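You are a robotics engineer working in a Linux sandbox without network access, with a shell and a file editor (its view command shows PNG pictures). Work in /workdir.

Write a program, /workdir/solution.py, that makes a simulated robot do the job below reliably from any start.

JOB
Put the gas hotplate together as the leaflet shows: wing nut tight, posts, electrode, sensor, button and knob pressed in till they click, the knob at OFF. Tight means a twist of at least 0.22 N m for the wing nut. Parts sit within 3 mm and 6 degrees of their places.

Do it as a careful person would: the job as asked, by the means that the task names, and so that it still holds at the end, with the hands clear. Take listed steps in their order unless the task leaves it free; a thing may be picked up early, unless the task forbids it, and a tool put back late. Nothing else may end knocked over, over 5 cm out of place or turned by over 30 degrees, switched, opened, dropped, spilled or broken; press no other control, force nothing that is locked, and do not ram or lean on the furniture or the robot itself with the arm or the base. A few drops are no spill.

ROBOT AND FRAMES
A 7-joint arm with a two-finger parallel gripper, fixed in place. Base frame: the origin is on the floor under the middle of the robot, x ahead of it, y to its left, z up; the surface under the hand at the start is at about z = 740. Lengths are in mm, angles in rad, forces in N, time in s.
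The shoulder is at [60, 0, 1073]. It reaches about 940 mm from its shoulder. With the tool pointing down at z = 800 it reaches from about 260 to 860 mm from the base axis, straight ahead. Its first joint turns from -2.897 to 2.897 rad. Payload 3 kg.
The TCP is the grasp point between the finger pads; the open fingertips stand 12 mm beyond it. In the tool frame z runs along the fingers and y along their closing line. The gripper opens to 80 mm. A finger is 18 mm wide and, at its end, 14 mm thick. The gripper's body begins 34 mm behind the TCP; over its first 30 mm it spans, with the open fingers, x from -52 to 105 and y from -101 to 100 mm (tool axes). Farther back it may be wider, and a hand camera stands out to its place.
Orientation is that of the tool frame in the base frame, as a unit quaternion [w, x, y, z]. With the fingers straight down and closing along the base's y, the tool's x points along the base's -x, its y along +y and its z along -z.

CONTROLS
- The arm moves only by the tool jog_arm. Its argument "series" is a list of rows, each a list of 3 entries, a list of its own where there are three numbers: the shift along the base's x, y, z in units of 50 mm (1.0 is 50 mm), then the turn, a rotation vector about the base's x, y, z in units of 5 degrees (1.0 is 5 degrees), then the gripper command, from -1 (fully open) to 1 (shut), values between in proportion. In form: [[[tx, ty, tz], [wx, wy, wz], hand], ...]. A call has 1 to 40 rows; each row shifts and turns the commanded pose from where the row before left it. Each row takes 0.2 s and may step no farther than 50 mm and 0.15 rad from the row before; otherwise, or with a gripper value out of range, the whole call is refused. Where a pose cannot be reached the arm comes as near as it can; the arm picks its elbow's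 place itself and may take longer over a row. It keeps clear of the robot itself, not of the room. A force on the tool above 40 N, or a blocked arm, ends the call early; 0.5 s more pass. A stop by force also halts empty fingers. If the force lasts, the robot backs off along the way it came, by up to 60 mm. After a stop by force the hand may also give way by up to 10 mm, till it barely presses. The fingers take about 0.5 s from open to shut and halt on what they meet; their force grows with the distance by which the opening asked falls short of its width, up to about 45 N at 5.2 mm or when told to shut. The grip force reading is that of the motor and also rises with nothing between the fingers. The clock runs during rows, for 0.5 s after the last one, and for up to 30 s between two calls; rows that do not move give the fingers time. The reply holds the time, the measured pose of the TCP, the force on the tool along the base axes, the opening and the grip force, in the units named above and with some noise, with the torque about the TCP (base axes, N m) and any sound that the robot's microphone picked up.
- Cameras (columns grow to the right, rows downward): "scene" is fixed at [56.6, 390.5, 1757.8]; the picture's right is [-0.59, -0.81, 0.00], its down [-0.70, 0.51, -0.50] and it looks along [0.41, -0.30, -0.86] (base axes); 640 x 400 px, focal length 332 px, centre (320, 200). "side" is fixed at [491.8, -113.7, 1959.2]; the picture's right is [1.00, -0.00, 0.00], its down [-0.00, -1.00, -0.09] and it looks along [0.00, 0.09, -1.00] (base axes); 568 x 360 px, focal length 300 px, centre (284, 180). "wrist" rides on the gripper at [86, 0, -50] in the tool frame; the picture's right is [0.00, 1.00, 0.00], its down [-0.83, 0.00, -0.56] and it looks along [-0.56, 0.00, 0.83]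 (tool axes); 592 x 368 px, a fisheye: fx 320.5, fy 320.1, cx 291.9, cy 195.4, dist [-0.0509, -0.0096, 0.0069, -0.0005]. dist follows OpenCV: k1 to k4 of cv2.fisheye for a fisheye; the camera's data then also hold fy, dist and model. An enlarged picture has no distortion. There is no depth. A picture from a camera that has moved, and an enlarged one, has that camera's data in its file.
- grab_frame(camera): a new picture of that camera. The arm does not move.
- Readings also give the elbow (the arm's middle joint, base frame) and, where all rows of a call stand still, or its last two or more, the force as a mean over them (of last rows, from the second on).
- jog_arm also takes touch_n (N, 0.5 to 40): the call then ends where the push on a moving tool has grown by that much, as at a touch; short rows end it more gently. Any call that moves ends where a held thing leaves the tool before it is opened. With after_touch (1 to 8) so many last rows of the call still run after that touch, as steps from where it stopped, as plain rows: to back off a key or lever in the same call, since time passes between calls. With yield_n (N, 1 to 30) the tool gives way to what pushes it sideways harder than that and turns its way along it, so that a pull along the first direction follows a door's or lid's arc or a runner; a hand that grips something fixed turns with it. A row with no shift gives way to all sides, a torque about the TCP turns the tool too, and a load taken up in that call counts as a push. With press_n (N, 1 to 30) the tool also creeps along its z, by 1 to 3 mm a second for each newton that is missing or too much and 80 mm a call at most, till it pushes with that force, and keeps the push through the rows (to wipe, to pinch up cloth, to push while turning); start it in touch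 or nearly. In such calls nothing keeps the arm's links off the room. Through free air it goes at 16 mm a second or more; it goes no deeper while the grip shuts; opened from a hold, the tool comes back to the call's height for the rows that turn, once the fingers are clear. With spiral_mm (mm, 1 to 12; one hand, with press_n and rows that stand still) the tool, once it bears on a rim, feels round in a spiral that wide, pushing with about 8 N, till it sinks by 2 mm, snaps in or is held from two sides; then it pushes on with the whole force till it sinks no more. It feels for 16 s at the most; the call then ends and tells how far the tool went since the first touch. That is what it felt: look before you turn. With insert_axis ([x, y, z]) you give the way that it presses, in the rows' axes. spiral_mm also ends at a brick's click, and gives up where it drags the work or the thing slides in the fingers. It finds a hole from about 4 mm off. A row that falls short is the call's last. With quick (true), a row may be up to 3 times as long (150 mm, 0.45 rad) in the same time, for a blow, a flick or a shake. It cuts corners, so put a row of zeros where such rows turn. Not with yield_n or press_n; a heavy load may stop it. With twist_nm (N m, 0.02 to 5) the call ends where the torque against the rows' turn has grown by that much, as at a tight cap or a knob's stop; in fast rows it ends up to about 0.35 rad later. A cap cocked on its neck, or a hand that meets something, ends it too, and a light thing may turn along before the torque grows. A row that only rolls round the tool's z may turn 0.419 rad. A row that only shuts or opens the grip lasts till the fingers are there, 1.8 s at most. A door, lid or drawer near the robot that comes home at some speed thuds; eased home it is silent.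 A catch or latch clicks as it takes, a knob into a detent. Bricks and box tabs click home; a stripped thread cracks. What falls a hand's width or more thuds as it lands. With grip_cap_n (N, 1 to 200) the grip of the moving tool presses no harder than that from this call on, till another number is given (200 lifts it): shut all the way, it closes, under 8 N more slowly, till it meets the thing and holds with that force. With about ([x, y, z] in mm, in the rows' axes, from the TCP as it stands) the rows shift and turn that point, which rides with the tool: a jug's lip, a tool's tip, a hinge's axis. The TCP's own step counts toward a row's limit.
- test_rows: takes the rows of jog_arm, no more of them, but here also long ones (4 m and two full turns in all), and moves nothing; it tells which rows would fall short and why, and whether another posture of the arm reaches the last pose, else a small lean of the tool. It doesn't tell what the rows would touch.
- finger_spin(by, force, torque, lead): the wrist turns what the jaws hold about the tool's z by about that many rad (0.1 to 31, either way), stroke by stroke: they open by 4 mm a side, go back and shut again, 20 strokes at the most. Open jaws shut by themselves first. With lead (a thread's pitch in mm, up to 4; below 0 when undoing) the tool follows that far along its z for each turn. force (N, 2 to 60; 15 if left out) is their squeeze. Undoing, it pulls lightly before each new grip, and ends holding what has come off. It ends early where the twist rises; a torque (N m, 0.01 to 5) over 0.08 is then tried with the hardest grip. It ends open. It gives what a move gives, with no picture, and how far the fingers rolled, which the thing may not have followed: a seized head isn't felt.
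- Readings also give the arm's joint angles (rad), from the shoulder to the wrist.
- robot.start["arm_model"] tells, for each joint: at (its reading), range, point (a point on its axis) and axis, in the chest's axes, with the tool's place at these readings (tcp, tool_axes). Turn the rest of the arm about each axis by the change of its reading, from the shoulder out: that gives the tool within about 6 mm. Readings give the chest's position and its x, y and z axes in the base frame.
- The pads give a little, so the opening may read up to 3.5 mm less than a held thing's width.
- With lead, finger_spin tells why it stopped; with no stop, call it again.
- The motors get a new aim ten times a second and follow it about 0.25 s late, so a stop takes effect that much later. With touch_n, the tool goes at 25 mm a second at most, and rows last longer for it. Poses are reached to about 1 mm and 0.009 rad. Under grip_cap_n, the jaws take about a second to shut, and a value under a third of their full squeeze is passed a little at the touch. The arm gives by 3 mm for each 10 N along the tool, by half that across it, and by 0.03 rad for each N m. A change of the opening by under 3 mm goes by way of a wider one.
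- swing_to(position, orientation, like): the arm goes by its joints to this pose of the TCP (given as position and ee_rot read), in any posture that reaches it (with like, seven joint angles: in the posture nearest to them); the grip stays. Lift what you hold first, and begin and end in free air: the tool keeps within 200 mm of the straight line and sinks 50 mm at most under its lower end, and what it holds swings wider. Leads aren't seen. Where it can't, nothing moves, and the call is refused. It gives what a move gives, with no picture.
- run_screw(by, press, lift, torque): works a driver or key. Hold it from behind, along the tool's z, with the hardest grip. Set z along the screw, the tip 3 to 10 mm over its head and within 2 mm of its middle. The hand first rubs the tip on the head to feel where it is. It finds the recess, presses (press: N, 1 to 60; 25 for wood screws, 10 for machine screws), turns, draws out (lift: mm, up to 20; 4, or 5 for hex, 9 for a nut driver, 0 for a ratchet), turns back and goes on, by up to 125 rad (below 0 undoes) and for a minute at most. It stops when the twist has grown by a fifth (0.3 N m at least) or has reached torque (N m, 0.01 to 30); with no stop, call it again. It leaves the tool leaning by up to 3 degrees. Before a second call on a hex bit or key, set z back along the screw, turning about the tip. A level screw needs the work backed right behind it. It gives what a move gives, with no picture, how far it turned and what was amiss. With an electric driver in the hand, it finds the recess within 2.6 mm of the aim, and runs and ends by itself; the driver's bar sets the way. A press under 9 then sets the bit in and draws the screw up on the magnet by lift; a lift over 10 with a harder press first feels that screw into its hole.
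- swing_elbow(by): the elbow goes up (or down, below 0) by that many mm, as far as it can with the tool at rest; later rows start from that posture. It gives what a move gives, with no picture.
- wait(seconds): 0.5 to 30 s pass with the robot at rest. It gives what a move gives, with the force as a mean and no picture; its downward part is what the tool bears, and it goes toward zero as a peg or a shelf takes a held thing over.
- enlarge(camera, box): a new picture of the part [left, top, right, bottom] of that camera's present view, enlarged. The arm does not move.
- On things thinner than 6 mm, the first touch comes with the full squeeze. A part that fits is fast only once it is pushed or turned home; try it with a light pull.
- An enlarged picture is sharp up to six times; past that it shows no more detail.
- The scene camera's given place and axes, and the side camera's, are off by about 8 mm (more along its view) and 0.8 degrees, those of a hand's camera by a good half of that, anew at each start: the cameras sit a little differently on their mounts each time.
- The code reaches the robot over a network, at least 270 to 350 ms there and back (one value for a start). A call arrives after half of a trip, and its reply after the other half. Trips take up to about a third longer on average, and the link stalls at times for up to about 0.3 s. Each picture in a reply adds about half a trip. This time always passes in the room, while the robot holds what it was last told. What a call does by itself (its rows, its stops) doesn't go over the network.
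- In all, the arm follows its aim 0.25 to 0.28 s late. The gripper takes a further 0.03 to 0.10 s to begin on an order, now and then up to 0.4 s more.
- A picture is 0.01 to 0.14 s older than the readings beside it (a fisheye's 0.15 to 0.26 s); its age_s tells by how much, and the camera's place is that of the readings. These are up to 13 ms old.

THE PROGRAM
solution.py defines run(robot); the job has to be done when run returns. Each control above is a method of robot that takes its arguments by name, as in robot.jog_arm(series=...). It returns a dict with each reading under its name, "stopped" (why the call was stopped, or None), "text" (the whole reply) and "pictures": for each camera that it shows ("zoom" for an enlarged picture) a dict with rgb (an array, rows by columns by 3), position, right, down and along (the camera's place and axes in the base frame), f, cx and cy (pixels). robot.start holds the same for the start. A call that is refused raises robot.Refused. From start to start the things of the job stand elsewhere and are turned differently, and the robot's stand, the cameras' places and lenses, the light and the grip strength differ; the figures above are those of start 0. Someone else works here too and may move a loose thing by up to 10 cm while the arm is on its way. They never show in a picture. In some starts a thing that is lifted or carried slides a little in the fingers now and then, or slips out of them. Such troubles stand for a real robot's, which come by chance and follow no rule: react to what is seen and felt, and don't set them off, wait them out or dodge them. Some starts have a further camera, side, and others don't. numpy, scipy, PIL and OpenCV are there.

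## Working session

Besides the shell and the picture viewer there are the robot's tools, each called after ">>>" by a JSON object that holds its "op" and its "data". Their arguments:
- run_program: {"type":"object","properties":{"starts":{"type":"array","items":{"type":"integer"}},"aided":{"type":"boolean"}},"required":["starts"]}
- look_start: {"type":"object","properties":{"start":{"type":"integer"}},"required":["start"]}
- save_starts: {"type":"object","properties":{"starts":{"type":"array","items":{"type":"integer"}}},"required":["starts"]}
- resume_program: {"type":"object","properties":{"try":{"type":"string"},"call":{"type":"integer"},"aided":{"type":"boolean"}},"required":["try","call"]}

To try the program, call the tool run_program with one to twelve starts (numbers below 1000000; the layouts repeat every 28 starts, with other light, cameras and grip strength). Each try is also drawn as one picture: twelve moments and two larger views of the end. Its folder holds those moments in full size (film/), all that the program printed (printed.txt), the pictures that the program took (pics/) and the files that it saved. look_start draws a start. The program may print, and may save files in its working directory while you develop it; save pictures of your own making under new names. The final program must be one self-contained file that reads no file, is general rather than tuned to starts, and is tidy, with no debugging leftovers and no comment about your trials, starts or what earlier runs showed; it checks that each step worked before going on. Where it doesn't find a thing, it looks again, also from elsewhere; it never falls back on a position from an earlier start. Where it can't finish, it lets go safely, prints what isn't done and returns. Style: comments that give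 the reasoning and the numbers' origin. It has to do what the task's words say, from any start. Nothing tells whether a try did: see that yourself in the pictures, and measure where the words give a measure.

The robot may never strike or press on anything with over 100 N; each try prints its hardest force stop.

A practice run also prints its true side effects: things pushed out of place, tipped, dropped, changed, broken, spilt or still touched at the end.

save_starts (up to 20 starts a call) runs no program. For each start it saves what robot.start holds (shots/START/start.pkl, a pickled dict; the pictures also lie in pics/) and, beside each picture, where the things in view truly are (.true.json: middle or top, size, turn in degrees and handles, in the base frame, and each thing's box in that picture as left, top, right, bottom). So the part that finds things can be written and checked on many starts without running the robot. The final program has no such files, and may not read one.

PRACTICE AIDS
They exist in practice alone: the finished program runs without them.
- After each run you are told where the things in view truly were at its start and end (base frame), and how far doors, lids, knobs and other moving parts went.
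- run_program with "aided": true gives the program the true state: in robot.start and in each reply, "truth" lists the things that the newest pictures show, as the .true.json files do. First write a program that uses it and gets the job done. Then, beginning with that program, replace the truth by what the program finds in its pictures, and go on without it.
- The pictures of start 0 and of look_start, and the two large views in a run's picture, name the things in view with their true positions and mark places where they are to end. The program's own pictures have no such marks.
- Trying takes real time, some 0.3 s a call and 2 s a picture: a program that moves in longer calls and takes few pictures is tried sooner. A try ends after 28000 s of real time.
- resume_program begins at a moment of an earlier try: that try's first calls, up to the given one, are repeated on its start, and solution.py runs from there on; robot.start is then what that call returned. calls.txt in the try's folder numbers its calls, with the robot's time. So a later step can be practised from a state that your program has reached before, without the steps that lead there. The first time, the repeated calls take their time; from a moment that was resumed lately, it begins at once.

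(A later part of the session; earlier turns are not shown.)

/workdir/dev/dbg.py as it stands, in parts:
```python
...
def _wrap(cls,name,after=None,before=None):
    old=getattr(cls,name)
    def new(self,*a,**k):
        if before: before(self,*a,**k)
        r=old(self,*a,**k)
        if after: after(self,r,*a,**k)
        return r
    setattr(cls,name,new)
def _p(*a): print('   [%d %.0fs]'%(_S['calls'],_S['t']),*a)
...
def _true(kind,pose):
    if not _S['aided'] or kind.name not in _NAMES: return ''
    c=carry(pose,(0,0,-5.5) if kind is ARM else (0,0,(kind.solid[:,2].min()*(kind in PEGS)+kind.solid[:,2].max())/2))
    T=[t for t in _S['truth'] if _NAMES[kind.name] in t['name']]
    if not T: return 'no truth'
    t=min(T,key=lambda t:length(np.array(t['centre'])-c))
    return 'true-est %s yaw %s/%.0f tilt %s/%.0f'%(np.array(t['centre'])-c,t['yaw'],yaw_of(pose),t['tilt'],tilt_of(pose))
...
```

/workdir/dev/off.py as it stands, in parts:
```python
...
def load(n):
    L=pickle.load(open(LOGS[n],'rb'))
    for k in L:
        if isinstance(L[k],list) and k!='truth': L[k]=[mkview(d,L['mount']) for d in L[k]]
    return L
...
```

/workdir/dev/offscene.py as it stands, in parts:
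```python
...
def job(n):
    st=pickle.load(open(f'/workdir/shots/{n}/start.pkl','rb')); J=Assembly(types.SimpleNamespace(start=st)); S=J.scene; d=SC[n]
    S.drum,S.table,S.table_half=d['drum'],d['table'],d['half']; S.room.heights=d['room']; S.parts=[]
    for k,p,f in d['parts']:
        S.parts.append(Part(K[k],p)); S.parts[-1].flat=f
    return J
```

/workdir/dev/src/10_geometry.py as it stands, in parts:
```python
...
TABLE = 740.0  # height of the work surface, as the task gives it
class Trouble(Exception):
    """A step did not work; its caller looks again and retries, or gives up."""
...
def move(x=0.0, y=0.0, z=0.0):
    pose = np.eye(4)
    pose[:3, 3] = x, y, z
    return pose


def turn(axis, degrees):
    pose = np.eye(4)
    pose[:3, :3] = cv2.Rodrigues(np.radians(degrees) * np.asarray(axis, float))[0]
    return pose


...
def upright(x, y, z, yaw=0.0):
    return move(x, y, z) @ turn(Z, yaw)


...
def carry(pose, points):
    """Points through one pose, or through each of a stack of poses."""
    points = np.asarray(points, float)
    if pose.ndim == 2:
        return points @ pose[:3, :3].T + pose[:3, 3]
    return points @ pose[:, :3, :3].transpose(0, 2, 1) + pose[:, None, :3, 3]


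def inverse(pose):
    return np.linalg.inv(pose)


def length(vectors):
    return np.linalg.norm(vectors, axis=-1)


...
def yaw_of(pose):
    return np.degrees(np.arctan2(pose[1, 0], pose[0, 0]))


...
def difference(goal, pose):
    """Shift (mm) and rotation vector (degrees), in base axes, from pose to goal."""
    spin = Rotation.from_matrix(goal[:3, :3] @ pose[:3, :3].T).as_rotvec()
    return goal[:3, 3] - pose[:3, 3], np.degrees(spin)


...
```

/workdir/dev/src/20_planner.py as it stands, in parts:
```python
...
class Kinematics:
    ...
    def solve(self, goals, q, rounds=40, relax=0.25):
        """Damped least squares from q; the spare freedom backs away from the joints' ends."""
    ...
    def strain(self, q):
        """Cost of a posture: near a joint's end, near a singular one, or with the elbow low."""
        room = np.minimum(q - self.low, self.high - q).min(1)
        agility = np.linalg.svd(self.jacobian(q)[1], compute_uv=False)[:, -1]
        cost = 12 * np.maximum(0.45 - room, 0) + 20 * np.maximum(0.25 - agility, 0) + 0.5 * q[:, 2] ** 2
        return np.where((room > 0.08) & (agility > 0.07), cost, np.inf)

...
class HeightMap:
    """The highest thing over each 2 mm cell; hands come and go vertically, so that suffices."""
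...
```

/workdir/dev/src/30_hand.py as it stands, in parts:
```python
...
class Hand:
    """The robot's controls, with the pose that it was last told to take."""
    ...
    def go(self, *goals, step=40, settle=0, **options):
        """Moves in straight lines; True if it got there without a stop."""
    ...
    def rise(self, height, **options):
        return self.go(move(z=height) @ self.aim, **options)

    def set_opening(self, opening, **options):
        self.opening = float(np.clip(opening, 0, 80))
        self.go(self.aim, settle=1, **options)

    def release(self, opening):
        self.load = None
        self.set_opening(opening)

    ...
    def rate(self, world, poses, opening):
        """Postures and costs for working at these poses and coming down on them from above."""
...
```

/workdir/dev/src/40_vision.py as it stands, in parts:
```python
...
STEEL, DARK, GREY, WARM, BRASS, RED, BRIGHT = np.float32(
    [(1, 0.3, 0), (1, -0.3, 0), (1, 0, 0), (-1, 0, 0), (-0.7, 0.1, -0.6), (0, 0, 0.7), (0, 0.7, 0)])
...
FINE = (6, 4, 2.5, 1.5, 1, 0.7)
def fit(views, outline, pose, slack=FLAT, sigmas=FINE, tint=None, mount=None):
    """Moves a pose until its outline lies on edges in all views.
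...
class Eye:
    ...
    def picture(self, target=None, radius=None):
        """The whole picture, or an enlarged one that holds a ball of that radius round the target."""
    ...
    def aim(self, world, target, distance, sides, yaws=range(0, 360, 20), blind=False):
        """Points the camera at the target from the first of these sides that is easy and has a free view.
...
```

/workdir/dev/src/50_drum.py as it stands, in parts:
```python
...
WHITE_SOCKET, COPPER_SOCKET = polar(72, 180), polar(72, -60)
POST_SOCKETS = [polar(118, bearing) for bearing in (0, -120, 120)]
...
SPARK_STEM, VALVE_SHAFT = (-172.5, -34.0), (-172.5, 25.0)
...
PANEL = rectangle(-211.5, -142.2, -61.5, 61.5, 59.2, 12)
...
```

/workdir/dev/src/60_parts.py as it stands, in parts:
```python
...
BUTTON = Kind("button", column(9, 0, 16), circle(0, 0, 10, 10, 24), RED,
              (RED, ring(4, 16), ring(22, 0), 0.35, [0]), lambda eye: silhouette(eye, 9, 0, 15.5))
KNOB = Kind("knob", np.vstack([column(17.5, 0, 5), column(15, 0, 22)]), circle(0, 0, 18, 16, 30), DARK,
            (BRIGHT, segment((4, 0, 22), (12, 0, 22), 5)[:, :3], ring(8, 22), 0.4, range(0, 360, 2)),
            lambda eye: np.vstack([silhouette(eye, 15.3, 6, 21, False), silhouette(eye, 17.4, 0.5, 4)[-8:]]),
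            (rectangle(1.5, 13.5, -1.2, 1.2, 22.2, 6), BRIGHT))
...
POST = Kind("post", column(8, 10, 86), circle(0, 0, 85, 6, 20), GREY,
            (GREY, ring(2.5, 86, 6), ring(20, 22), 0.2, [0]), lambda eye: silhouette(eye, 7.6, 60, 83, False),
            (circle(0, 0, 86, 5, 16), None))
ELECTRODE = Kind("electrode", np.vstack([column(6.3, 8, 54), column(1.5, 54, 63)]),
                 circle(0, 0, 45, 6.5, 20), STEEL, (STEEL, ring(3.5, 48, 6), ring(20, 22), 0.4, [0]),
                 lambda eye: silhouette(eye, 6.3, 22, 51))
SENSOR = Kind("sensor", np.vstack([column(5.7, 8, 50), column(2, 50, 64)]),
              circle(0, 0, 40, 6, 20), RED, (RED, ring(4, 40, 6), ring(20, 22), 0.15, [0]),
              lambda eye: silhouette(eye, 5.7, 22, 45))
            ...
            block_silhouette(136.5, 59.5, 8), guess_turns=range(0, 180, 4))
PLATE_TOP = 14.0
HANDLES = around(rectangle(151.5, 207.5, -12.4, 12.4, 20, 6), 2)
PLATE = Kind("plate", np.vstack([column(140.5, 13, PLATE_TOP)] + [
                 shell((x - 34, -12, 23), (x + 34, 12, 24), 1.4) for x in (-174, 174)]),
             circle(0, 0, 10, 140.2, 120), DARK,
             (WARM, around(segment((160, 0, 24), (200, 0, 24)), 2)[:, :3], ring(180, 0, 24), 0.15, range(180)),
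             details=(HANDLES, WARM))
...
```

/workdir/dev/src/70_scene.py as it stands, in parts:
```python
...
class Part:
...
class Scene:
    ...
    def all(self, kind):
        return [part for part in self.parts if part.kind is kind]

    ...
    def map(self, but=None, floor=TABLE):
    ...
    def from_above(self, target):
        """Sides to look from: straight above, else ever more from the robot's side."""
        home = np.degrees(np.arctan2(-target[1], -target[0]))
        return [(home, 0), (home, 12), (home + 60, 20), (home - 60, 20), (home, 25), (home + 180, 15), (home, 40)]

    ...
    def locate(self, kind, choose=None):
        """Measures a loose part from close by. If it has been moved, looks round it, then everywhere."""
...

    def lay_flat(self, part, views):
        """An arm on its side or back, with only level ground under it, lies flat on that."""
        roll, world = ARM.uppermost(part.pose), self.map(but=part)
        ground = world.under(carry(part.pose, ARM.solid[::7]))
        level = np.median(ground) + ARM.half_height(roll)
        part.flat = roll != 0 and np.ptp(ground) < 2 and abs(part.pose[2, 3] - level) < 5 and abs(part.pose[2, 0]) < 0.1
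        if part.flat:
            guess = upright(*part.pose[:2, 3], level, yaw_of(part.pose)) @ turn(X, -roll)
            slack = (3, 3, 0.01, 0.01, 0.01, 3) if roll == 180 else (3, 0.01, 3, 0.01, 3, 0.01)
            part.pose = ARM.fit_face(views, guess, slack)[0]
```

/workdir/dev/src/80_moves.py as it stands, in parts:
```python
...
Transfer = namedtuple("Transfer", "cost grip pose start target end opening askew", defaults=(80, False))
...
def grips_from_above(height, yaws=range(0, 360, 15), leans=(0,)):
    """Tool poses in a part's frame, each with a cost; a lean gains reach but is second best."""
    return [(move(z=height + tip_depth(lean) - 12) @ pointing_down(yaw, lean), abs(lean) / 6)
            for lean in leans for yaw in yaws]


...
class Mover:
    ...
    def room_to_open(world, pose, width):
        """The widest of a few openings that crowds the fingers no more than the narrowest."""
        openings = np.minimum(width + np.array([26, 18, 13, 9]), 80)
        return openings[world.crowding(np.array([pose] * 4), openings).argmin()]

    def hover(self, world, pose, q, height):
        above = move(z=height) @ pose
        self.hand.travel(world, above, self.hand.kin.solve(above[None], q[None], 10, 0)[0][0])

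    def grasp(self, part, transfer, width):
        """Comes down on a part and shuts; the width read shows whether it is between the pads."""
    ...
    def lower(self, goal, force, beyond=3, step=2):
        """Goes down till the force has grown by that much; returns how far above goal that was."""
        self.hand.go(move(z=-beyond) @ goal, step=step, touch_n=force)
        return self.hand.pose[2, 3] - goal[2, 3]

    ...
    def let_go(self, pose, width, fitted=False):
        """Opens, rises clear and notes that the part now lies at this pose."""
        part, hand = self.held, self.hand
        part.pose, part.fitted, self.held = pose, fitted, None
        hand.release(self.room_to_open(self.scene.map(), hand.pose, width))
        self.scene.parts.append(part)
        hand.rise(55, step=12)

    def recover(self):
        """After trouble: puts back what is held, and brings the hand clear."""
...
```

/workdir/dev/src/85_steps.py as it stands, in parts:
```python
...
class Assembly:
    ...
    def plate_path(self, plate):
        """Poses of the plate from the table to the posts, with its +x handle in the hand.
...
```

```bash
cd /workdir; cat dev/src/85_steps.py dev/src/90_run.py; cat dev/dbg.py; cat dev/build.sh; cat /tmp/t4.py; cat dev/offscene.py
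```

```text
# ---------------------------------------------------------------- the leaflet's steps

# How each pressed part is held: the TCP's height on it and the width read. Then how far it is raised
# from its place at the start to its seat, and how far above that it first meets its socket or stem.
Fit = namedtuple("Fit", "height width raised entry leans")
PEG_LEANS = (0, 10, -10, 20, -20, 30, -30)
PRESSED = {ELECTRODE: Fit(46, 12.0, 19.8, 15, PEG_LEANS), SENSOR: Fit(43, 10.8, 19.8, 15, PEG_LEANS),
           POST: Fit(75, 15.6, 14.0, 13, PEG_LEANS), BUTTON: Fit(14, 17.8, 60.3, 13, PEG_LEANS),
           KNOB: Fit(15, 34.0, 60.2, 13, PEG_LEANS)}
ARM_WIDTHS = {0: 12.8, 90: 12.0, 180: 12.8, 270: 12.0}  # as read between the pads, by the face that is up


def arm_grips(roll, leans, places):
    """Grips from the side of one face, leaning along the bar; the fingertips stop short of the far face."""
    return [(turn(X, roll) @ move(place, 0, tip_depth(lean) - ARM.half_height(roll) + short)
             @ pointing_down(yaw, lean), abs(lean) / 30 + abs(place) / 40 + (short - 2) / 2)
            for short in (2, 5) for place in places for yaw in (0, 180) for lean in leans]


class Assembly:
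    def __init__(self, robot):
        self.hand = Hand(robot)
        self.eye = Eye(self.hand)
        self.scene = Scene(self.hand, self.eye)
        self.mover = Mover(self.hand, self.eye, self.scene)

    def look_round(self):
        self.scene.find_drum()
        self.scene.calibrate()
        self.scene.survey()

    def fit_hub(self):
        """The hub's hexagon has its corners between the holes; the holes must face the saddles."""
        mover, hub = self.mover, self.scene.locate(HUB)
        # The palm would meet the stud, so the hub is held by its top and drops the last 3 mm.
        targets = any_way_round(self.scene.drum @ upright(0, 0, 22 + 3, 30), 60)
        transfer = mover.plan(hub, grips_from_above(31), 58.3, move(z=4) @ targets)
        goal = move(z=-4) @ mover.fetch(hub, transfer, 58.3, 66)
        for yaw in (0, 2.5, -2.5):
            if mover.lower(move(z=0.5) @ goal @ turn(Z, yaw), 4, beyond=0, step=3) < 3:
                return mover.let_go(move(z=-7) @ transfer.target, 58.3, fitted=True)
            self.hand.rise(4, step=4)
        raise Trouble("the hub does not go onto the hexagon")

    def free_seats(self):
        seats = [self.scene.drum @ turn(Z, bearing) @ move(63.5, 0, 56.5) for bearing in ARM_BEARINGS]
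        taken = [arm.centre for arm in self.scene.all(ARM) if arm.fitted]
        return np.array([seat for seat in seats if all(length(seat[:3, 3] - centre) > 20 for centre in taken)])

    def next_arm(self):
        """One that is on the plate, which has to be free for the others; else the nearest."""
        self.scene.one(ARM)
        return min((arm for arm in self.scene.all(ARM) if not arm.fitted),
                   key=lambda arm: (not self.on_plate(arm), length(arm.centre[:2])))

    def fit_arm(self):
        """Brings one arm to a seat, by way of the plate where it has to be turned over.

        Level fingers cannot roll a bar that lies on the table. So it is taken with the hand leaning
        along it, stood on its end on the plate, and taken again from the side of its ports.
        """
        arm = self.scene.locate(ARM, self.next_arm)
        for _ in range(4):
            purpose, transfer, width = self.plan_arm(arm)
            if purpose == "seat":
                return self.seat_arm(arm, transfer, width)
            goal = self.mover.fetch(arm, transfer, width, 12)
            gap = self.mover.lower(goal, 1.5, beyond=8, step=1.5)
            if purpose == "stand" and abs(gap) > 6:
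                raise Trouble("the arm met the plate at the wrong height")
            self.mover.let_go(transfer.target, width + 14)
            if purpose == "bed":
                arm = self.scene.locate(ARM, self.next_arm)
        raise Trouble("the arm cannot be brought to its seat")

    def plan_arm(self, arm):
        """The next move of an arm: to a seat, onto its end, or just to the plate, where there is room."""
        plan, roll = self.mover.plan, ARM.uppermost(arm.pose)
        if abs(arm.pose[2, 0]) > 0.9:
            roll, grips = 0, self.standing_grips(arm.pose)
        else:
            grips = arm_grips(roll, (0, 12, -12, 24, -24, 35, -35, 45, -45), range(-22 if roll else -33, 34, 11))
        width, options = ARM_WIDTHS[roll], []

        def best():
            return min((option for option in options if option[1]), key=lambda o: o[1].cost, default=(None, None))

        def wanting(cost):
            return best()[1] is None or best()[1].cost > cost

        if roll == 0:
            options.append(("seat", plan(arm, grips, width, self.free_seats())))
        elif arm.flat:
            options.append(("stand", plan(arm, grips, width, *self.stands(arm))))
        # One more move is worth about as much as working near a joint's end or close to other things.
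        if wanting(6) and not (self.on_plate(arm) and arm.flat and best()[1]):
            options.append(("bed", plan(arm, grips, width, self.beds(roll), 5)))
        if wanting(10) and not self.on_plate(arm):
            options.append(("bed", self.mover.plan_askew(arm, width, self.beds(roll), 6)))
        return *best(), width

    def on_plate(self, arm):
        return length(arm.centre - self.scene.one(PLATE).centre) < 130

    def beds(self, roll):
        """An arm lying on the plate; ports up, it rests on its spigot and its far end."""
        rest = move(z=11.5) @ turn(Y, 6.6) if roll == 0 else move(z=ARM.half_height(roll)) @ turn(X, -roll)
        plate = self.scene.one(PLATE).pose
        return any_way_round(plate @ move(z=PLATE_TOP), 20) @ rest

    @staticmethod
    def standing_grips(pose):
        """Grips on the upper half of a standing arm, from the side of its ports and a little above."""
        up = np.sign(pose[2, 0])
        grips = arm_grips(0, (-15, 15, -25, 25, -40, 40), (16 * up,))
        return [(grip, cost) for grip, cost in grips[:len(grips) // 2] if (pose @ grip)[2, 2] < 0]

    def stands(self, arm):
        """An arm on either end on the plate, each with the cost of taking it from there to a seat."""
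        world, plate = self.scene.map(but=arm), self.scene.one(PLATE)
        spot = upright(*plate.pose[:2, 3], TABLE + PLATE_TOP + 49, yaw_of(self.scene.drum)) @ move(-40)
        stands, costs = [], []
        for end in (90, -90):
            poses = any_way_round(spot) @ turn(Y, end)
            best = np.inf
            for grip, cost in self.standing_grips(poses[0]):
                # With no seat for this grip, the arm can still be laid down and taken once more.
                onward = min(self.hand.rate(world, self.free_seats() @ grip, 22)[1].min(), 4)
                best = np.minimum(best, self.hand.rate(world, poses @ grip, 22)[1] + cost + onward)
            stands += list(poses[np.isfinite(best)])
            costs += list(best[np.isfinite(best)])
        if not stands:
            raise Trouble("there is no room to stand an arm on the plate")
        return np.array(stands), np.array(costs)

    def seat_arm(self, arm, transfer, width):
        mover = self.mover
        goal = mover.fetch(arm, transfer, width, 18)
        # The spigot is 11 mm long and may rub in its hole.
        if not any(mover.lower(goal, force) < 1.5 for force in (4, 7, 10)):
            raise Trouble("the spigot does not go into the hub")
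        mover.let_go(transfer.target, width, fitted=True)
        pose, support = ARM.fit_ports([self.scene.check_drum()], arm.pose)
        shift, spin = difference(pose, arm.pose)
        if support < 0.4 or length(shift) > 2.5 or length(spin) > 5:
            arm.fitted = False
            raise Trouble("the arm does not lie in its seat")

    def fit_cover(self):
        mover, cover = self.mover, self.scene.locate(COVER)
        transfer = mover.plan(cover, grips_from_above(15), 57.3, any_way_round(self.scene.drum @ move(z=62.5)))
        goal = mover.fetch(cover, transfer, 57.3, 30)
        gap = mover.lower(goal, 3)
        if gap > 15:
            gap = mover.feel_for_hole(goal, 4)
        if gap > 3:
            raise Trouble("the cover does not go down on the arms")
        mover.let_go(transfer.target, 57.3, fitted=True)

    def fit_nut(self):
        """The nut is held by its body, set on the stud and spun down until it turns too hard."""
        mover, hand, nut = self.mover, self.hand, self.scene.locate(NUT)
        targets = any_way_round(self.scene.drum @ move(z=73.5))
        transfer = mover.plan(nut, grips_from_above(14, (0, 180)), 16.6, targets)
        goal = mover.fetch(nut, transfer, 16.6, 22)
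        gap = mover.lower(goal, 2.5, beyond=-9, step=1.5)
        if not 10 < gap < 16:
            raise Trouble("the wing nut does not meet the stud")
        hand.load = None
        for _ in range(8):
            reply = hand.note(hand.robot.finger_spin(by=25, force=20, torque=0.35, lead=1.25))
            hand.aim, hand.opening = hand.pose, hand.width
            if "too hard" in reply["text"]:
                break
        gap = hand.pose[2, 3] - goal[2, 3]
        mover.let_go(transfer.target, 30, fitted=True)
        if "too hard" not in reply["text"] or abs(gap) > 3:
            raise Trouble("the wing nut is not tight on the cover")

    def press_in(self, kind, place):
        """Presses a part into its socket or onto its stem, a little harder each time, till it clicks."""
        mover, hand, how = self.mover, self.hand, PRESSED[kind]
        part = self.scene.locate(kind)
        seat = self.scene.drum @ move(*place, how.raised)
        # The knob's pointer runs along its x, and OFF is printed on the side away from the drum.
        targets = (seat @ turn(Z, 180))[None] if kind is KNOB else any_way_round(seat)
        transfer = mover.plan(part, grips_from_above(how.height, leans=how.leans), how.width, targets)
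        goal = mover.fetch(part, transfer, how.width, how.entry + 6)
        hand.snapped = False
        for force in (5, 8, 12, 17, 23):
            gap = mover.lower(goal, force, beyond=2 + force / 3, step=1.5)
            if gap > how.entry - 4 and not hand.snapped:
                mover.feel_for_hole(goal, force)
                goal = move(*(hand.pose - goal)[:2, 3]) @ goal
            if hand.snapped:
                break
        else:
            raise Trouble(f"the {kind.name} does not click")
        mover.let_go(transfer.target, how.width, fitted=True)
        self.scene.check_drum()

    def plate_path(self, plate):
        """Poses of the plate from the table to the posts, with its +x handle in the hand.

        It weighs 10 N, and the pads hold only a quarter of the moment that it has about a handle. So it
        goes like a wheelbarrow: tipped up on the other handle, drawn to the nearest post, levered over
        that, and slid on till the ring on its underside can drop round all three posts.
        """
        frame = self.scene.drum @ turn(Z, -90)

        def tipped(tilt):
            pose = plate @ move(-203, 0, 11) @ turn(Y, -tilt) @ move(203, 0, -11)
            feet = carry(pose, [(-133, 0, 0), (-203, 0, 11)])[:, 2] - (0, 5)  # the ring, the handle's rounded end
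            return move(z=TABLE - feet.min()) @ pose

        def on_post(tilt, contact):
            return frame @ move(-107, 0, 100) @ turn(Y, -tilt) @ move(-contact, 0, -6)

        # At 36 degrees the underside clears the drum's rim and meets the post 34 mm behind its middle.
        return ([tipped(tilt) for tilt in (0, 5, 12, 20, 28, 36)],
                [frame @ move(-50) @ inverse(frame) @ on_post(36, -34.5), on_post(36, -34.5)],
                [on_post(tilt, -30) for tilt in (30, 23, 16, 9)],
                [on_post(9, -107)],
                [on_post(4, -107), on_post(0, -107)])

    def fit_plate(self):
        scene, hand, mover = self.scene, self.hand, self.mover
        plate = scene.locate(PLATE)
        if plate.pose[:3, 0] @ scene.drum[:3, 1] > 0:
            plate.pose = plate.pose @ turn(Z, 180)
        path = self.plate_path(plate.pose)
        grips = np.array([move(180) @ grip for grip, _ in grips_from_above(14, (0, 180), range(-20, 21, 10))])
        starts, costs = hand.rate(scene.map(), plate.pose @ grips, 34)
        q = starts
        for pose in sum(path, []):
            q, solved = hand.kin.solve(pose @ grips, q, 20, 0.1)
            costs += np.where(solved, hand.kin.strain(q) / 8, np.inf)
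        k = costs.argmin()
        if np.isinf(costs[k]):
            raise Trouble("the hand has no room to take the plate")
        pose = plate.pose @ grips[k]
        mover.grasp(plate, Transfer(0, grips[k], pose, starts[k], None, None, mover.room_to_open(scene.map(), pose, 25)), 22)
        for poses, step in zip(path, (10, 12, 6, 5, 2)):
            hand.reach(*(pose @ mover.grip for pose in poses), step=step, settle=2)
            self.watch_plate()
        mover.let_go(path[-1][-1], 22, fitted=True)
        for socket in POST_SOCKETS:
            print(self.plate_height(socket))

    def watch_plate(self):
        pass

    def plate_height(self, place):
        """Feels how far the plate's top lies above its proper height at this place on the drum."""
        poses = any_way_round(self.scene.drum @ move(*place, 108 + 12 + 2)) @ pointing_down()
        world = self.scene.map()
        q, costs = self.hand.rate(world, poses, 0)
        k = (costs + 0.5 * length(q - self.hand.q)).argmin()
        self.hand.set_opening(0)
        self.mover.hover(world, poses[k], q[k], 12)
        return self.mover.lower(move(z=-2) @ poses[k], 2, step=1.5)


def run(robot):
    job = Assembly(robot)
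    steps = [("survey", job.look_round), ("hub", job.fit_hub)]
    steps += [(f"burner arm {count}", job.fit_arm) for count in range(1, 7)]
    steps += [("cover", job.fit_cover), ("wing nut", job.fit_nut)]
    pressed = [(ELECTRODE, WHITE_SOCKET), (SENSOR, COPPER_SOCKET), *((POST, socket) for socket in POST_SOCKETS),
               (BUTTON, SPARK_STEM), (KNOB, VALVE_SHAFT)]
    steps += [(kind.name, partial(job.press_in, kind, place)) for kind, place in pressed]
    steps += [("plate", job.fit_plate)]
    for index, (name, step) in enumerate(steps):
        for _ in range(4):
            try:
                step()
                print(f"{name}: done")
                break
            except Trouble as trouble:
                print(f"{name}: {trouble}")
                job.mover.recover()
        else:
            print("Not done:", ", ".join(name for name, _ in steps[index:]))
            return


# ---- dev instrumentation
import time as _time, traceback as _tb, pickle as _pk
np.set_printoptions(precision=1,suppress=True,linewidth=220)
_S=dict(calls=0,t=0,truth=[],aided=False,views=[])
def _wrap(cls,name,after=None,before=None):
    old=getattr(cls,name)
    def new(self,*a,**k):
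        if before: before(self,*a,**k)
        r=old(self,*a,**k)
        if after: after(self,r,*a,**k)
        return r
    setattr(cls,name,new)
def _p(*a): print('   [%d %.0fs]'%(_S['calls'],_S['t']),*a)
class _Robot:
    def __init__(s,r): s._r=r; s.start=r.start; s.Refused=r.Refused; _S['aided']='truth' in r.start
    def __getattr__(s,n):
        f=getattr(s._r,n)
        def g(**k):
            r=f(**k); _S['calls']+=1; _S['t']=r.get('time_s',_S['t'])
            if 'truth' in r: _S['truth']=r['truth']
            for l in r['text'].split('\n'):
                if l.startswith('heard') : _p(l)
            if r['stopped'] and 'touch_n' not in k: _p(n,'STOPPED',r['stopped'])
            if n=='finger_spin' or 'spiral_mm' in k: _p(n,[l for l in r['text'].split('\n') if not l.startswith(('joint','elbow','chest','ee_rot','time'))])
            return r
        return g
_NAMES={'hub':'hub','cover':'cover','wing nut':'wing nut','button':'button','knob':'knob','post':'post','electrode':'electrode','sensor':'sensor','burner arm':'burner arm','plate':'crepe'}
def _true(kind,pose):
    if not _S['aided'] or kind.name not in _NAMES: return ''
    c=carry(pose,(0,0,-5.5) if kind is ARM else (0,0,(kind.solid[:,2].min()*(kind in PEGS)+kind.solid[:,2].max())/2))
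    T=[t for t in _S['truth'] if _NAMES[kind.name] in t['name']]
    if not T: return 'no truth'
    t=min(T,key=lambda t:length(np.array(t['centre'])-c))
    return 'true-est %s yaw %s/%.0f tilt %s/%.0f'%(np.array(t['centre'])-c,t['yaw'],yaw_of(pose),t['tilt'],tilt_of(pose))
def _loc(S,p): return carry(inverse(S.drum),p.centre).round()
_wrap(Scene,'calibrate',lambda s,r:_p('drum',s.drum[:3,3],'%.2f'%yaw_of(s.drum),'mount',s.eye.mount[:3,3],difference(s.eye.mount,np.eye(4))[1],'table',s.table_half))
_wrap(Scene,'take_stock',lambda s,r,v:_p('stock',' '.join('%s%s'%(p.kind.name[-4:],_loc(s,p)[:2].astype(int)) for p in s.parts if not p.fitted)))
_wrap(Scene,'locate',lambda s,p,*a:_p('located',p.kind.name,_loc(s,p),('roll %d flat %s'%(ARM.uppermost(p.pose),p.flat)) if p.kind is ARM else '',_true(p.kind,p.pose)))
_wrap(Scene,'search',lambda s,r,k,v,w,c=None,reach=0,**kw:(c is not None and (not r or reach>50)) and _p('search',k.name,reach,len(r)))
_wrap(Scene,'check_drum',lambda s,r:_p('drum',s.drum[:3,3],'%.2f'%yaw_of(s.drum)))
_wrap(Mover,'lower',lambda s,r,g,f,**k:_p('lower %.1f N gap %.1f'%(f,r),s.hand.force,'w',s.hand.width))
def _g(s,part,T,w): _p('grasp',part.kind.name,'cost %.1f tilt %.0f open %.0f'%(T.cost,180-tilt_of(T.pose),T.opening),('askew',s.debug) if T.askew else '')
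_wrap(Mover,'grasp',lambda s,r,*a:_p('held w',s.hand.width),_g)
def _f(s,goal,part,*a):
    if _S['aided']:
        s.hand.robot.grab_frame(camera='wrist'); _p('in hand',_true(part.kind,s.hand.pose@inverse(s.grip)),'w',s.hand.width)
_wrap(Mover,'fetch',_f)
_wrap(Assembly,'plan_arm',lambda s,r,a:_p('plan',r[0]))
_run=run
def run(robot):
    t0=_time.process_time()
    try: _run(_Robot(robot))
    except Exception: print(_tb.format_exc()[-1500:])
    _p('end cpu %.0f'%(_time.process_time()-t0))
def _wp(s):
    r=s.hand.robot.grab_frame(camera='wrist'); f=s.hand.force
    if _S['aided']:
        r=s.hand.robot.grab_frame(camera='scene'); _p('plate',_true(PLATE,s.hand.pose@inverse(s.mover.grip)),f,r['wrist_torque'],'w',s.hand.width,[(t['centre'],t['yaw'],t['tilt']) for t in r['truth'] if 'drum' in t['name']])
Assembly.watch_plate=_wp
#!/bin/bash
cd /workdir; cat dev/src/*.py $@ > solution.py; python3 -m pyflakes solution.py 2>/dev/null; python3 -c "import ast;ast.parse(open('solution.py').read())"
exec(open('/workdir/dev/offscene.py').read())
for n in sorted(SC):
    J=job(n); S=J.scene; hand=J.hand; plate=S.one(PLATE)
    if plate.pose[:3, 0] @ S.drum[:3, 1] > 0: plate.pose = plate.pose @ turn(Z, 180)
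    S.parts=[p for p in S.parts if p.kind in (PLATE,LEAFLET,TRAY,RACK)]+[Part(POST,S.drum@move(*s,14)) for s in POST_SOCKETS]
    path=J.plate_path(plate.pose)
    grips = np.array([move(180) @ grip for grip, _ in grips_from_above(14, (0, 180), range(-20, 21, 10))])
    starts, costs = hand.rate(S.map(), plate.pose @ grips, 34); c0=costs.copy(); q=starts
    for pose in sum(path, []):
        q, solved = hand.kin.solve(pose @ grips, q, 20, 0.1); costs += np.where(solved, hand.kin.strain(q) / 8, np.inf)
    print(n,carry(inverse(S.drum),plate.centre).round(),round(yaw_of(inverse(S.drum)@plate.pose)),c0,costs)
exec(open('/workdir/dev/off.py').read())
SC=pickle.load(open('/workdir/dev/sc2.pkl','rb')); K={k.name:k for k,_ in LOOSE+tuple((p,1) for p in PEGS)}
def job(n):
    st=pickle.load(open(f'/workdir/shots/{n}/start.pkl','rb')); J=Assembly(types.SimpleNamespace(start=st)); S=J.scene; d=SC[n]
    S.drum,S.table,S.table_half=d['drum'],d['table'],d['half']; S.room.heights=d['room']; S.parts=[]
    for k,p,f in d['parts']:
        S.parts.append(Part(K[k],p)); S.parts[-1].flat=f
    return J
```

```bash
cd /workdir; python3 /tmp/t4.py; python3 - <<'E'
import pickle,numpy as np
np.set_printoptions(precision=2,suppress=True,linewidth=200)
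for n in range(14):
    st=pickle.load(open(f'shots/{n}/start.pkl','rb'))
    m=st['arm_model']
    if n==0:
        print(np.array(m['range'])); print(np.array(m['point'])); print(np.array(m['axis'])); print(m['at'])
    import json,glob
    T={}
    for f in glob.glob(f'shots/{n}/pics/*.true.json'):
        d=json.load(open(f))
        for t in (d if isinstance(d,list) else d.get('things',[])):
            T[t['name']]=t
    print(n,st['chest position'],[(k[:12],v.get('centre'),v.get('yaw')) for k,v in T.items() if 'drum' in k or 'crepe' in k])
E
```

```text
0 [ -2. 390.  10.] -92 [2.5 inf 2.4 inf 2.1 inf 6.  inf inf 2. ] [4.4 inf 4.1 inf 3.9 inf inf inf inf 2. ]
1 [ 14. 380.  10.] -96 [5.7 inf 5.7 inf 8.  inf inf inf inf 3. ] [inf inf inf inf inf inf inf inf inf inf]
2 [ 14. 373.   9.] -92 [3.5 inf 4.  inf inf inf inf inf inf 6. ] [6.4 inf 6.4 inf inf inf inf inf inf 6. ]
3 [ 13. 390.  10.] -96 [3.4 inf 3.1 inf 2.5 inf 6.  inf inf 2. ] [6.1 inf 5.4 inf 4.7 inf 8.  inf inf 2. ]
5 [ 40. 377.  10.] -90 [3.  inf 3.3 inf 6.1 inf inf inf inf 3. ] [5.7 inf 5.3 inf 7.6 inf inf inf inf 3.1]
7 [ -4. 433.  10.] -94 [3.2 inf 2.7 inf 2.1 6.  2.  2.  2.  2. ] [5.7 inf 4.8 inf 3.9 6.  3.6 2.  3.2 2. ]
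9 [ 11. 396.  10.] -93 [4.4 inf 3.2 inf 2.4 inf 3.  inf inf 2. ] [inf inf inf inf 4.8 inf 4.7 inf inf inf]
10 [  1. 405.  10.] -93 [3.4 inf 3.  inf 2.4 inf 2.  inf 6.  2. ] [6.  inf 5.3 inf 4.4 inf 3.9 inf 7.4 2. ]
[[-2.86  2.86]
 [-1.73  1.73]
 [-2.86  2.86]
 [ 0.1   3.04]
 [-2.86  2.86]
 [-0.58  3.12]
 [-3.65  2.08]]
[[  60.     0.     0. ]
 [  60.     0.     0. ]
 [ -83.6   -8.7  281.4]
 [ -30.3  -66.3  306.8]
 [ 280.  -285.1  206.3]
 [ 280.  -285.1  206.3]
 [ 355.8 -329.8   99.2]]
[[ 0.    0.    1.  ]
 [-0.06  1.    0.  ]
 [-0.45 -0.03  0.89]
 [ 0.61  0.72  0.34]
 [ 0.77 -0.46 -0.44]
 [ 0.51  0.86  0.  ]
 [-0.    0.   -1.  ]]
[0.06074, -0.47264, -0.82729, 2.39058, -0.3824, 1.11474, -0.5332]
0 [-0.0, 0.0, 1072.9] [('gas hotplate', [583.0, -110.0, 784.0], -91.0), ('crepe plate', [624.0, 279.0, 752.0], -93.0)]
1 [0.0, 0.1, 1073.2] [('gas hotplate', [485.0, -259.0, 784.0], -135.0), ('crepe plate', [795.0, -31.0, 752.0], -142.0)]
2 [0.0, 0.1, 1073.0] [('gas hotplate', [450.0, -365.0, 784.0], -135.0), ('crepe plate', [752.0, -141.0, 752.0], -137.0)]
3 [0.0, 0.1, 1073.1] [('gas hotplate', [577.0, -40.0, 784.0], -90.0), ('crepe plate', [633.0, 350.0, 752.0], -96.0)]
4 [-0.1, 0.1, 1072.9] [('gas hotplate', [576.0, -90.0, 784.0], -90.0), ('crepe plate', [621.0, 354.0, 752.0], -94.0)]
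5 [0.1, 0.2, 1072.9] [('gas hotplate', [507.0, 379.0, 784.0], -45.0), ('crepe plate', [296.0, 702.0, 752.0], -44.0)]
6 [0.0, 0.0, 1072.9] [('gas hotplate', [556.0, 1.0, 784.0], -92.0), ('crepe plate', [637.0, 414.0, 752.0], -95.0)]
7 [-0.1, -0.1, 1072.9] [('gas hotplate', [542.0, 344.0, 784.0], -45.0), ('crepe plate', [262.0, 676.0, 752.0], 131.0)]
8 [-0.0, 0.0, 1072.9] [('gas hotplate', [608.0, -5.0, 784.0], -88.0), ('crepe plate', [617.0, 402.0, 752.0], -96.0)]
9 [-0.0, 0.0, 1072.9] [('gas hotplate', [692.0, -2.0, 784.0], -89.0), ('crepe plate', [733.0, 396.0, 752.0], 88.0)]
10 [0.1, 0.0, 1072.8] [('gas hotplate', [415.0, -401.0, 784.0], -135.0), ('crepe plate', [732.0, -145.0, 752.0], -138.0)]
11 [-0.2, 0.0, 1072.9] [('gas hotplate', [379.0, -436.0, 784.0], -135.0), ('crepe plate', [680.0, -165.0, 752.0], -136.0)]
12 [0.2, 0.0, 1072.9] [('gas hotplate', [594.0, 105.0, 784.0], -89.0), ('crepe plate', [639.0, 497.0, 752.0], -94.0)]
13 [-0.0, -0.1, 1073.0] [('gas hotplate', [561.0, -97.0, 784.0], -89.0), ('crepe plate', [614.0, 310.0, 752.0], -92.0)]
```

View /workdir/start0/pics/000_scene.png

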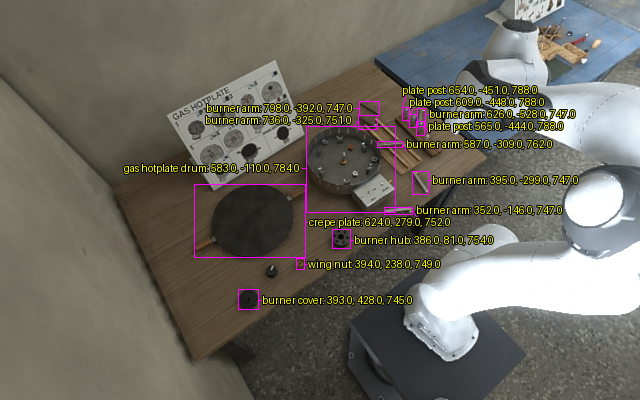

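```bash
cd /workdir; python3 - <<'E'
s=open('dev/src/85_steps.py').read()
i=s.index('    def plate_path(self, plate):')
s=s[:i]+'''    def plate_path(self, plate):
        """Poses of the plate from the table to the posts, with its +x handle in the hand; and step sizes.

        It weighs 10 N, and the pads hold only a quarter of the moment that it has about a handle. So it
        goes like a wheelbarrow: tipped up on the other handle, drawn to the nearest post, levered over
        that, and slid on till the ring on its underside can drop round all three posts.
        """
        frame = self.scene.drum @ turn(Z, -90)

        def tipped(pose, tilt):
            pose = pose @ move(-203, 0, 11) @ turn(Y, -tilt) @ move(203, 0, -11)
            feet = carry(pose, [(-133, 0, 0), (-203, 0, 11)])[:, 2] - (0, 5)  # the ring, the handle's rounded end
            return move(z=TABLE - feet.min()) @ pose

        def on_post(tilt, contact):
            return frame @ move(-107, 0, 100) @ turn(Y, -tilt) @ move(-contact, 0, -6)

        # At 14 degrees the handle is above the drum's rim; from then on the underside stays 25 mm over the post.
        path = [(tipped(plate, tilt), 10) for tilt in (0, 5, 14)]
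        for share, tilt, place in ((0.4, 21, -275), (0.9, 28, -150), (1, 36, -85)):
            shift, spin = difference(frame @ move(place), plate)
            aside = (1 - share) * (shift @ frame[:3, 1])
            path.append((tipped(frame @ move(place, -aside) @ turn(Z, (share - 1) * spin[2]), tilt), 12))
        # At 36 degrees the underside clears the drum's rim and meets the post 34 mm behind its middle.
        path += [(on_post(36, -34.5), 6)] + [(on_post(tilt, -30), 6) for tilt in (30, 23, 16, 9)]
        return path + [(on_post(9, -107), 5), (on_post(4, -107), 2), (on_post(0, -107), 2)]

    def take_plate(self, plate, path):
        """Grips the +x handle in the way that lets the arm follow the whole path most easily."""
        hand, world = self.hand, self.scene.map()
        grips = np.array([move(place) @ grip for place in (180, 192)
                          for grip, _ in grips_from_above(14, (0, 180), range(-30, 31, 10))])
        starts, costs = hand.rate(world, plate.pose @ grips, 34)
        q, worst = starts, np.zeros(len(grips))
        for pose in path:
            q, solved = hand.kin.solve(pose @ grips, q, 20, 0.1)
            worst = np.maximum(worst, np.where(solved, hand.kin.strain(q), np.inf))
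        k = (costs + worst + (grips[:, 0, 3] - 180) / 12).argmin()
        self.dbg_plate = costs, worst
        if np.isinf(costs[k] + worst[k]):
            raise Trouble("the hand has no room to take the plate")
        pose = plate.pose @ grips[k]
        opening = self.mover.room_to_open(world, pose, HANDLE_WIDTH + 3)
        self.mover.grasp(plate, Transfer(0, grips[k], pose, starts[k], None, None, opening), HANDLE_WIDTH)

    def fit_plate(self):
        scene, hand, mover = self.scene, self.hand, self.mover
        if not any(plate.fitted for plate in scene.all(PLATE)):
            plate = scene.locate(PLATE)
            if plate.pose[:3, 0] @ scene.drum[:3, 1] > 0:
                plate.pose = plate.pose @ turn(Z, 180)
            path = self.plate_path(plate.pose)
            self.take_plate(plate, [pose for pose, _ in path])
            for done, (pose, step) in enumerate(path):
                if not hand.go(pose @ mover.grip, step=step):
                    hand.go(*(pose @ mover.grip for pose, _ in path[done::-1]), step=8)
                    mover.let_go(path[0][0], HANDLE_WIDTH)
                    raise Trouble("the plate was stopped on its way")
                self.watch_plate()
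            mover.let_go(path[-1][0], HANDLE_WIDTH, fitted=True)
        self.centre_plate(scene.all(PLATE)[0])

    def centre_plate(self, plate):
        """The ring leaves some play, and may have come down on a post: looks, corrects, and feels."""
        scene, mover = self.scene, self.mover
        for _ in range(4):
            seat = scene.check_plate(plate)
            shift, spin = difference(seat, plate.pose)
            if length(shift[:2]) < 1.8 and abs(spin[2]) < 3:
                if all(abs(self.plate_height(socket)) < 2.5 for socket in POST_SOCKETS):
                    return
            self.take_plate(plate, [seat])
            self.hand.go(seat @ mover.grip, step=1, settle=2)
            mover.let_go(seat, HANDLE_WIDTH, fitted=True)
        raise Trouble("the plate does not settle on the posts")

    def watch_plate(self):
        pass

    def plate_height(self, place):
        """Feels how far the plate's top lies above its proper height at this place on the drum."""
        top = self.scene.drum @ move(*place, PLATE_SEAT + PLATE_TOP)
        poses = np.array([top @ grip for grip, _ in grips_from_above(12, leans=(0, 20, -20))])
        world = self.scene.map()
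        q, costs = self.hand.rate(world, move(z=2) @ poses, 0)
        k = (costs + 0.5 * length(q - self.hand.q) + 10 * (1 + poses[:, 2, 2])).argmin()
        self.hand.set_opening(0)
        self.mover.hover(world, poses[k], q[k], 12)
        gap = self.mover.lower(poses[k], 2, beyond=5, step=1.5)
        self.hand.rise(30, step=12)
        return gap
'''
s=s.replace('''ARM_WIDTHS = {''','''HANDLE_WIDTH = 22.5
ARM_WIDTHS = {''')
open('dev/src/85_steps.py','w').write(s)
s=open('dev/src/60_parts.py').read()
s=s.replace("PLATE_TOP = 14.0\n","PLATE_TOP, PLATE_SEAT = 14.0, 94.0  # its thickness, and how far it is raised when on the posts\n")
open('dev/src/60_parts.py','w').write(s)
s=open('dev/src/70_scene.py').read()
s=s.replace('''    def lay_flat(self, part, views):''','''    def check_plate(self, plate):
        """Measures the plate on the posts, and the drum by its panel; returns where the plate belongs."""
        centre = carry(self.drum, (-30, 0, 100))
        self.eye.aim(self.map(), centre + 40 * Z, 300, self.from_above(centre))
        view = self.eye.picture(centre, 215)
        pose, support = fit([view], PLATE.outline, plate.pose, sigmas=(12, 9, *FINE))
        if support < 0.4:
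            plate.fitted = False
            raise Trouble("the plate does not lie on the posts")
        plate.pose, _ = fit([view], lambda eye: HANDLES, pose, (0.01, 0.01, 0.01, 0.01, 0.01, 5), tint=WARM)
        drum, support = fit([view], lambda eye: PANEL[PANEL[:, 0] < -160], self.drum, (9, 9, 0.01, 0.01, 0.01, 0.01))
        self.dbg_panel = drum, support
        return self.drum @ upright(0, 0, PLATE_SEAT, -90)

    def lay_flat(self, part, views):''')
open('dev/src/70_scene.py','w').write(s)
E
grep -n "width\|w " runs/029_start0/printed.txt | head; cat > /tmp/t4.py <<'E'
exec(open('/workdir/dev/offscene.py').read())
import json,glob
for n in range(14):
    J=job(0); st=pickle.load(open(f'/workdir/shots/{n}/start.pkl','rb')); J.hand=hand=Hand(types.SimpleNamespace(start=st)); S=J.scene
    T={}
    for f in glob.glob(f'/workdir/shots/{n}/pics/*.true.json'):
        d=json.load(open(f))
        for t in (d if isinstance(d,list) else d.get('things',[])): T[t['name']]=t
    d=[v for k,v in T.items() if 'drum' in k][0]; p=T['crepe plate']
    S.drum=upright(*d['centre'][:2],TABLE,d['yaw']+90)@move(39); S.room=HeightMap()
    plate=Part(PLATE,upright(*p['centre'][:2],TABLE,p['yaw']))
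    if plate.pose[:3, 0] @ S.drum[:3, 1] > 0: plate.pose = plate.pose @ turn(Z, 180)
    S.parts=[plate]+[Part(POST,S.drum@move(*s,14)) for s in POST_SOCKETS]
    path=J.plate_path(plate.pose)
    J.mover.grasp=lambda *a:None
    try: J.take_plate(plate,[p for p,_ in path])
    except Trouble as e: print(e)
    c,w=J.dbg_plate
    print(n,carry(inverse(S.drum),plate.centre).round(),round(yaw_of(inverse(S.drum)@plate.pose)),(c+w)[:14],np.min((c+w)[14:]).round(1))
    if n==5:
        for p,_ in path: print(carry(inverse(S.drum)@p,[(-203,0,11),(0,0,6),(180,0,14)]).ravel(), round(yaw_of(inverse(S.drum)@p),1))
E
python3 /tmp/t4.py
```

```text
3:w 53.9 44.5 [-1.7  1.7  2.4]
0 [ -5. 390.  10.] -92 [inf inf 4.3 inf 4.4 inf 5.1 inf 7.8 inf inf 2.  inf 2. ] 3.0
1 [ 19. 380.  10.] -97 [ inf  inf  inf  inf 10.   inf  8.9  inf  inf  inf  inf  3.   inf  2. ] 3.0
2 [ 16. 372.  10.] -92 [inf inf 6.3 inf 6.6 inf inf inf inf inf inf 6.  inf 2. ] 3.0
3 [ 17. 390.  10.] -96 [inf inf 6.  inf 5.6 inf 5.  inf 8.5 inf inf 2.  inf 2. ] 3.0
4 [  6. 444.  10.] -94 [inf inf 5.7 inf 5.4 inf 4.8 3.  4.1 2.  2.1 2.  2.1 2. ] 2.0
5 [ 40. 378.  10.] -89 [inf inf 5.3 inf 5.2 inf 4.7 inf inf inf inf 3.  inf 2. ] 3.0
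[ 36.7 580.6  11.   40.2 377.6   6.   43.3 197.6  14. ] -89.0
[ 36.7 580.6   5.   40.2 377.9  17.7  43.3 199.3  41.4] -89.0
[ 36.7 580.6   5.   40.1 382.4  49.3  43.1 209.7 100.6] -89.0
[ 22.  478.    5.   24.  286.7  73.1  25.7 121.5 145.1] -89.4
[  3.7 353.    5.    4.  171.4  95.9   4.3  16.2 187.5] -89.9
[ -0.  288.    5.   -0.  120.8 120.3  -0.  -20.1 232.5] -90.0
[ -0.  246.3   5.   -0.   79.1 120.3  -0.  -61.8 232.6] -90.0
[ -0.  259.3  17.8  -0.   81.  115.   -0.  -70.9 211.9] -90.0
[ -0.  268.2  37.   -0.   79.4 111.7  -0.  -83.2 189.4] -90.0
[ -0.  274.7  57.1   0.   78.2 108.3   0.  -92.7 165.6] -90.0
[  0.  278.7  77.9  -0.   77.4 104.7  -0.  -99.2 140.8] -90.0
[  -0.   202.6   89.9   -0.     1.3  116.7   -0.  -175.2  152.8] -90.0
[  -0.   203.1   98.3   -0.     0.3  107.5   -0.  -178.7  128. ] -90.0
[  -0.  203.  105.   -0.    0.  100.   -0. -180.  108.] -90.0
6 [ 28. 416.  10.] -93 [inf inf 7.5 inf 6.6 inf 5.7 inf 5.2 6.  5.5 2.  inf 2. ] 2.0
7 [ -2. 433.  10.] -94 [inf inf 5.7 inf 5.  inf 4.2 6.  3.6 2.  2.1 2.  3.1 2. ] 2.0
8 [-16. 406.  10.] -98 [inf inf 7.2 inf 6.5 inf 5.9 inf 4.7 inf 4.1 2.  inf 2. ] 2.0
9 [  9. 397.  10.] -93 [inf inf 8.2 inf 6.1 inf 4.7 inf 4.7 inf inf 2.  inf 2.7] 2.0
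10 [  4. 405.  10.] -93 [inf inf 6.  inf 5.5 inf 4.7 inf 4.2 inf 6.9 2.  inf 2. ] 2.0
11 [-18. 404.  10.] -91 [inf inf 4.7 inf 4.6 inf 4.2 inf 3.8 inf 6.1 2.  inf 2. ] 2.0
12 [ 13. 391.  10.] -95 [ inf  inf 10.4  inf  8.4  inf  7.1  inf  9.6  inf  inf  2.   inf  2. ] 3.0
13 [ 21. 406.  10.] -93 [inf inf 4.6 inf 4.6 inf 4.2 inf 4.2 inf 3.1 2.  inf 2. ] 2.0
```

```bash
cd /workdir; cat > dev/src/90_run.py <<'E'
def leaflet_steps(job):
    steps = [("survey", job.look_round), ("hub", job.fit_hub)]
    steps += [(f"burner arm {count}", job.fit_arm) for count in range(1, 7)]
    steps += [("cover", job.fit_cover), ("wing nut", job.fit_nut)]
    pressed = [(ELECTRODE, WHITE_SOCKET), (SENSOR, COPPER_SOCKET), *((POST, socket) for socket in POST_SOCKETS),
               (BUTTON, SPARK_STEM), (KNOB, VALVE_SHAFT)]
    steps += [(kind.name, partial(job.press_in, kind, place)) for kind, place in pressed]
    return steps + [("plate", job.fit_plate)]


def achieve(job, name, step):
    for _ in range(6):
        try:
            step()
            print(f"{name}: done")
            return True
        except Trouble as trouble:
            print(f"{name}: {trouble}")
            job.mover.recover()
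    return False


def run(robot):
    job = Assembly(robot)
    steps = leaflet_steps(job)
    while steps and achieve(job, *steps[0]):
        del steps[0]
    job.hand.rise(100)
    if steps:
        print("Not done:", ", ".join(name for name, _ in steps))
E
cat >> dev/dbg.py <<'E'
_wrap(Scene,'check_plate',lambda s,r,p:_p('check plate',difference(r,p.pose),'panel',difference(s.dbg_panel[0],s.drum)[0],s.dbg_panel[1],_true(PLATE,p.pose)))
_ach=achieve
def achieve(job,name,step):
    try: ok=_ach(job,name,step)
    except Exception:
        print(_tb.format_exc()[-900:]); ok=False
        job.mover.held=None; job.hand.release(60); job.hand.rise(60)
    if not ok: print('!!! GAVE UP',name)
    return ok or name not in ('survey','hub')
E
dev/build.sh dev/dbg.py
```

```text
(no output)
```

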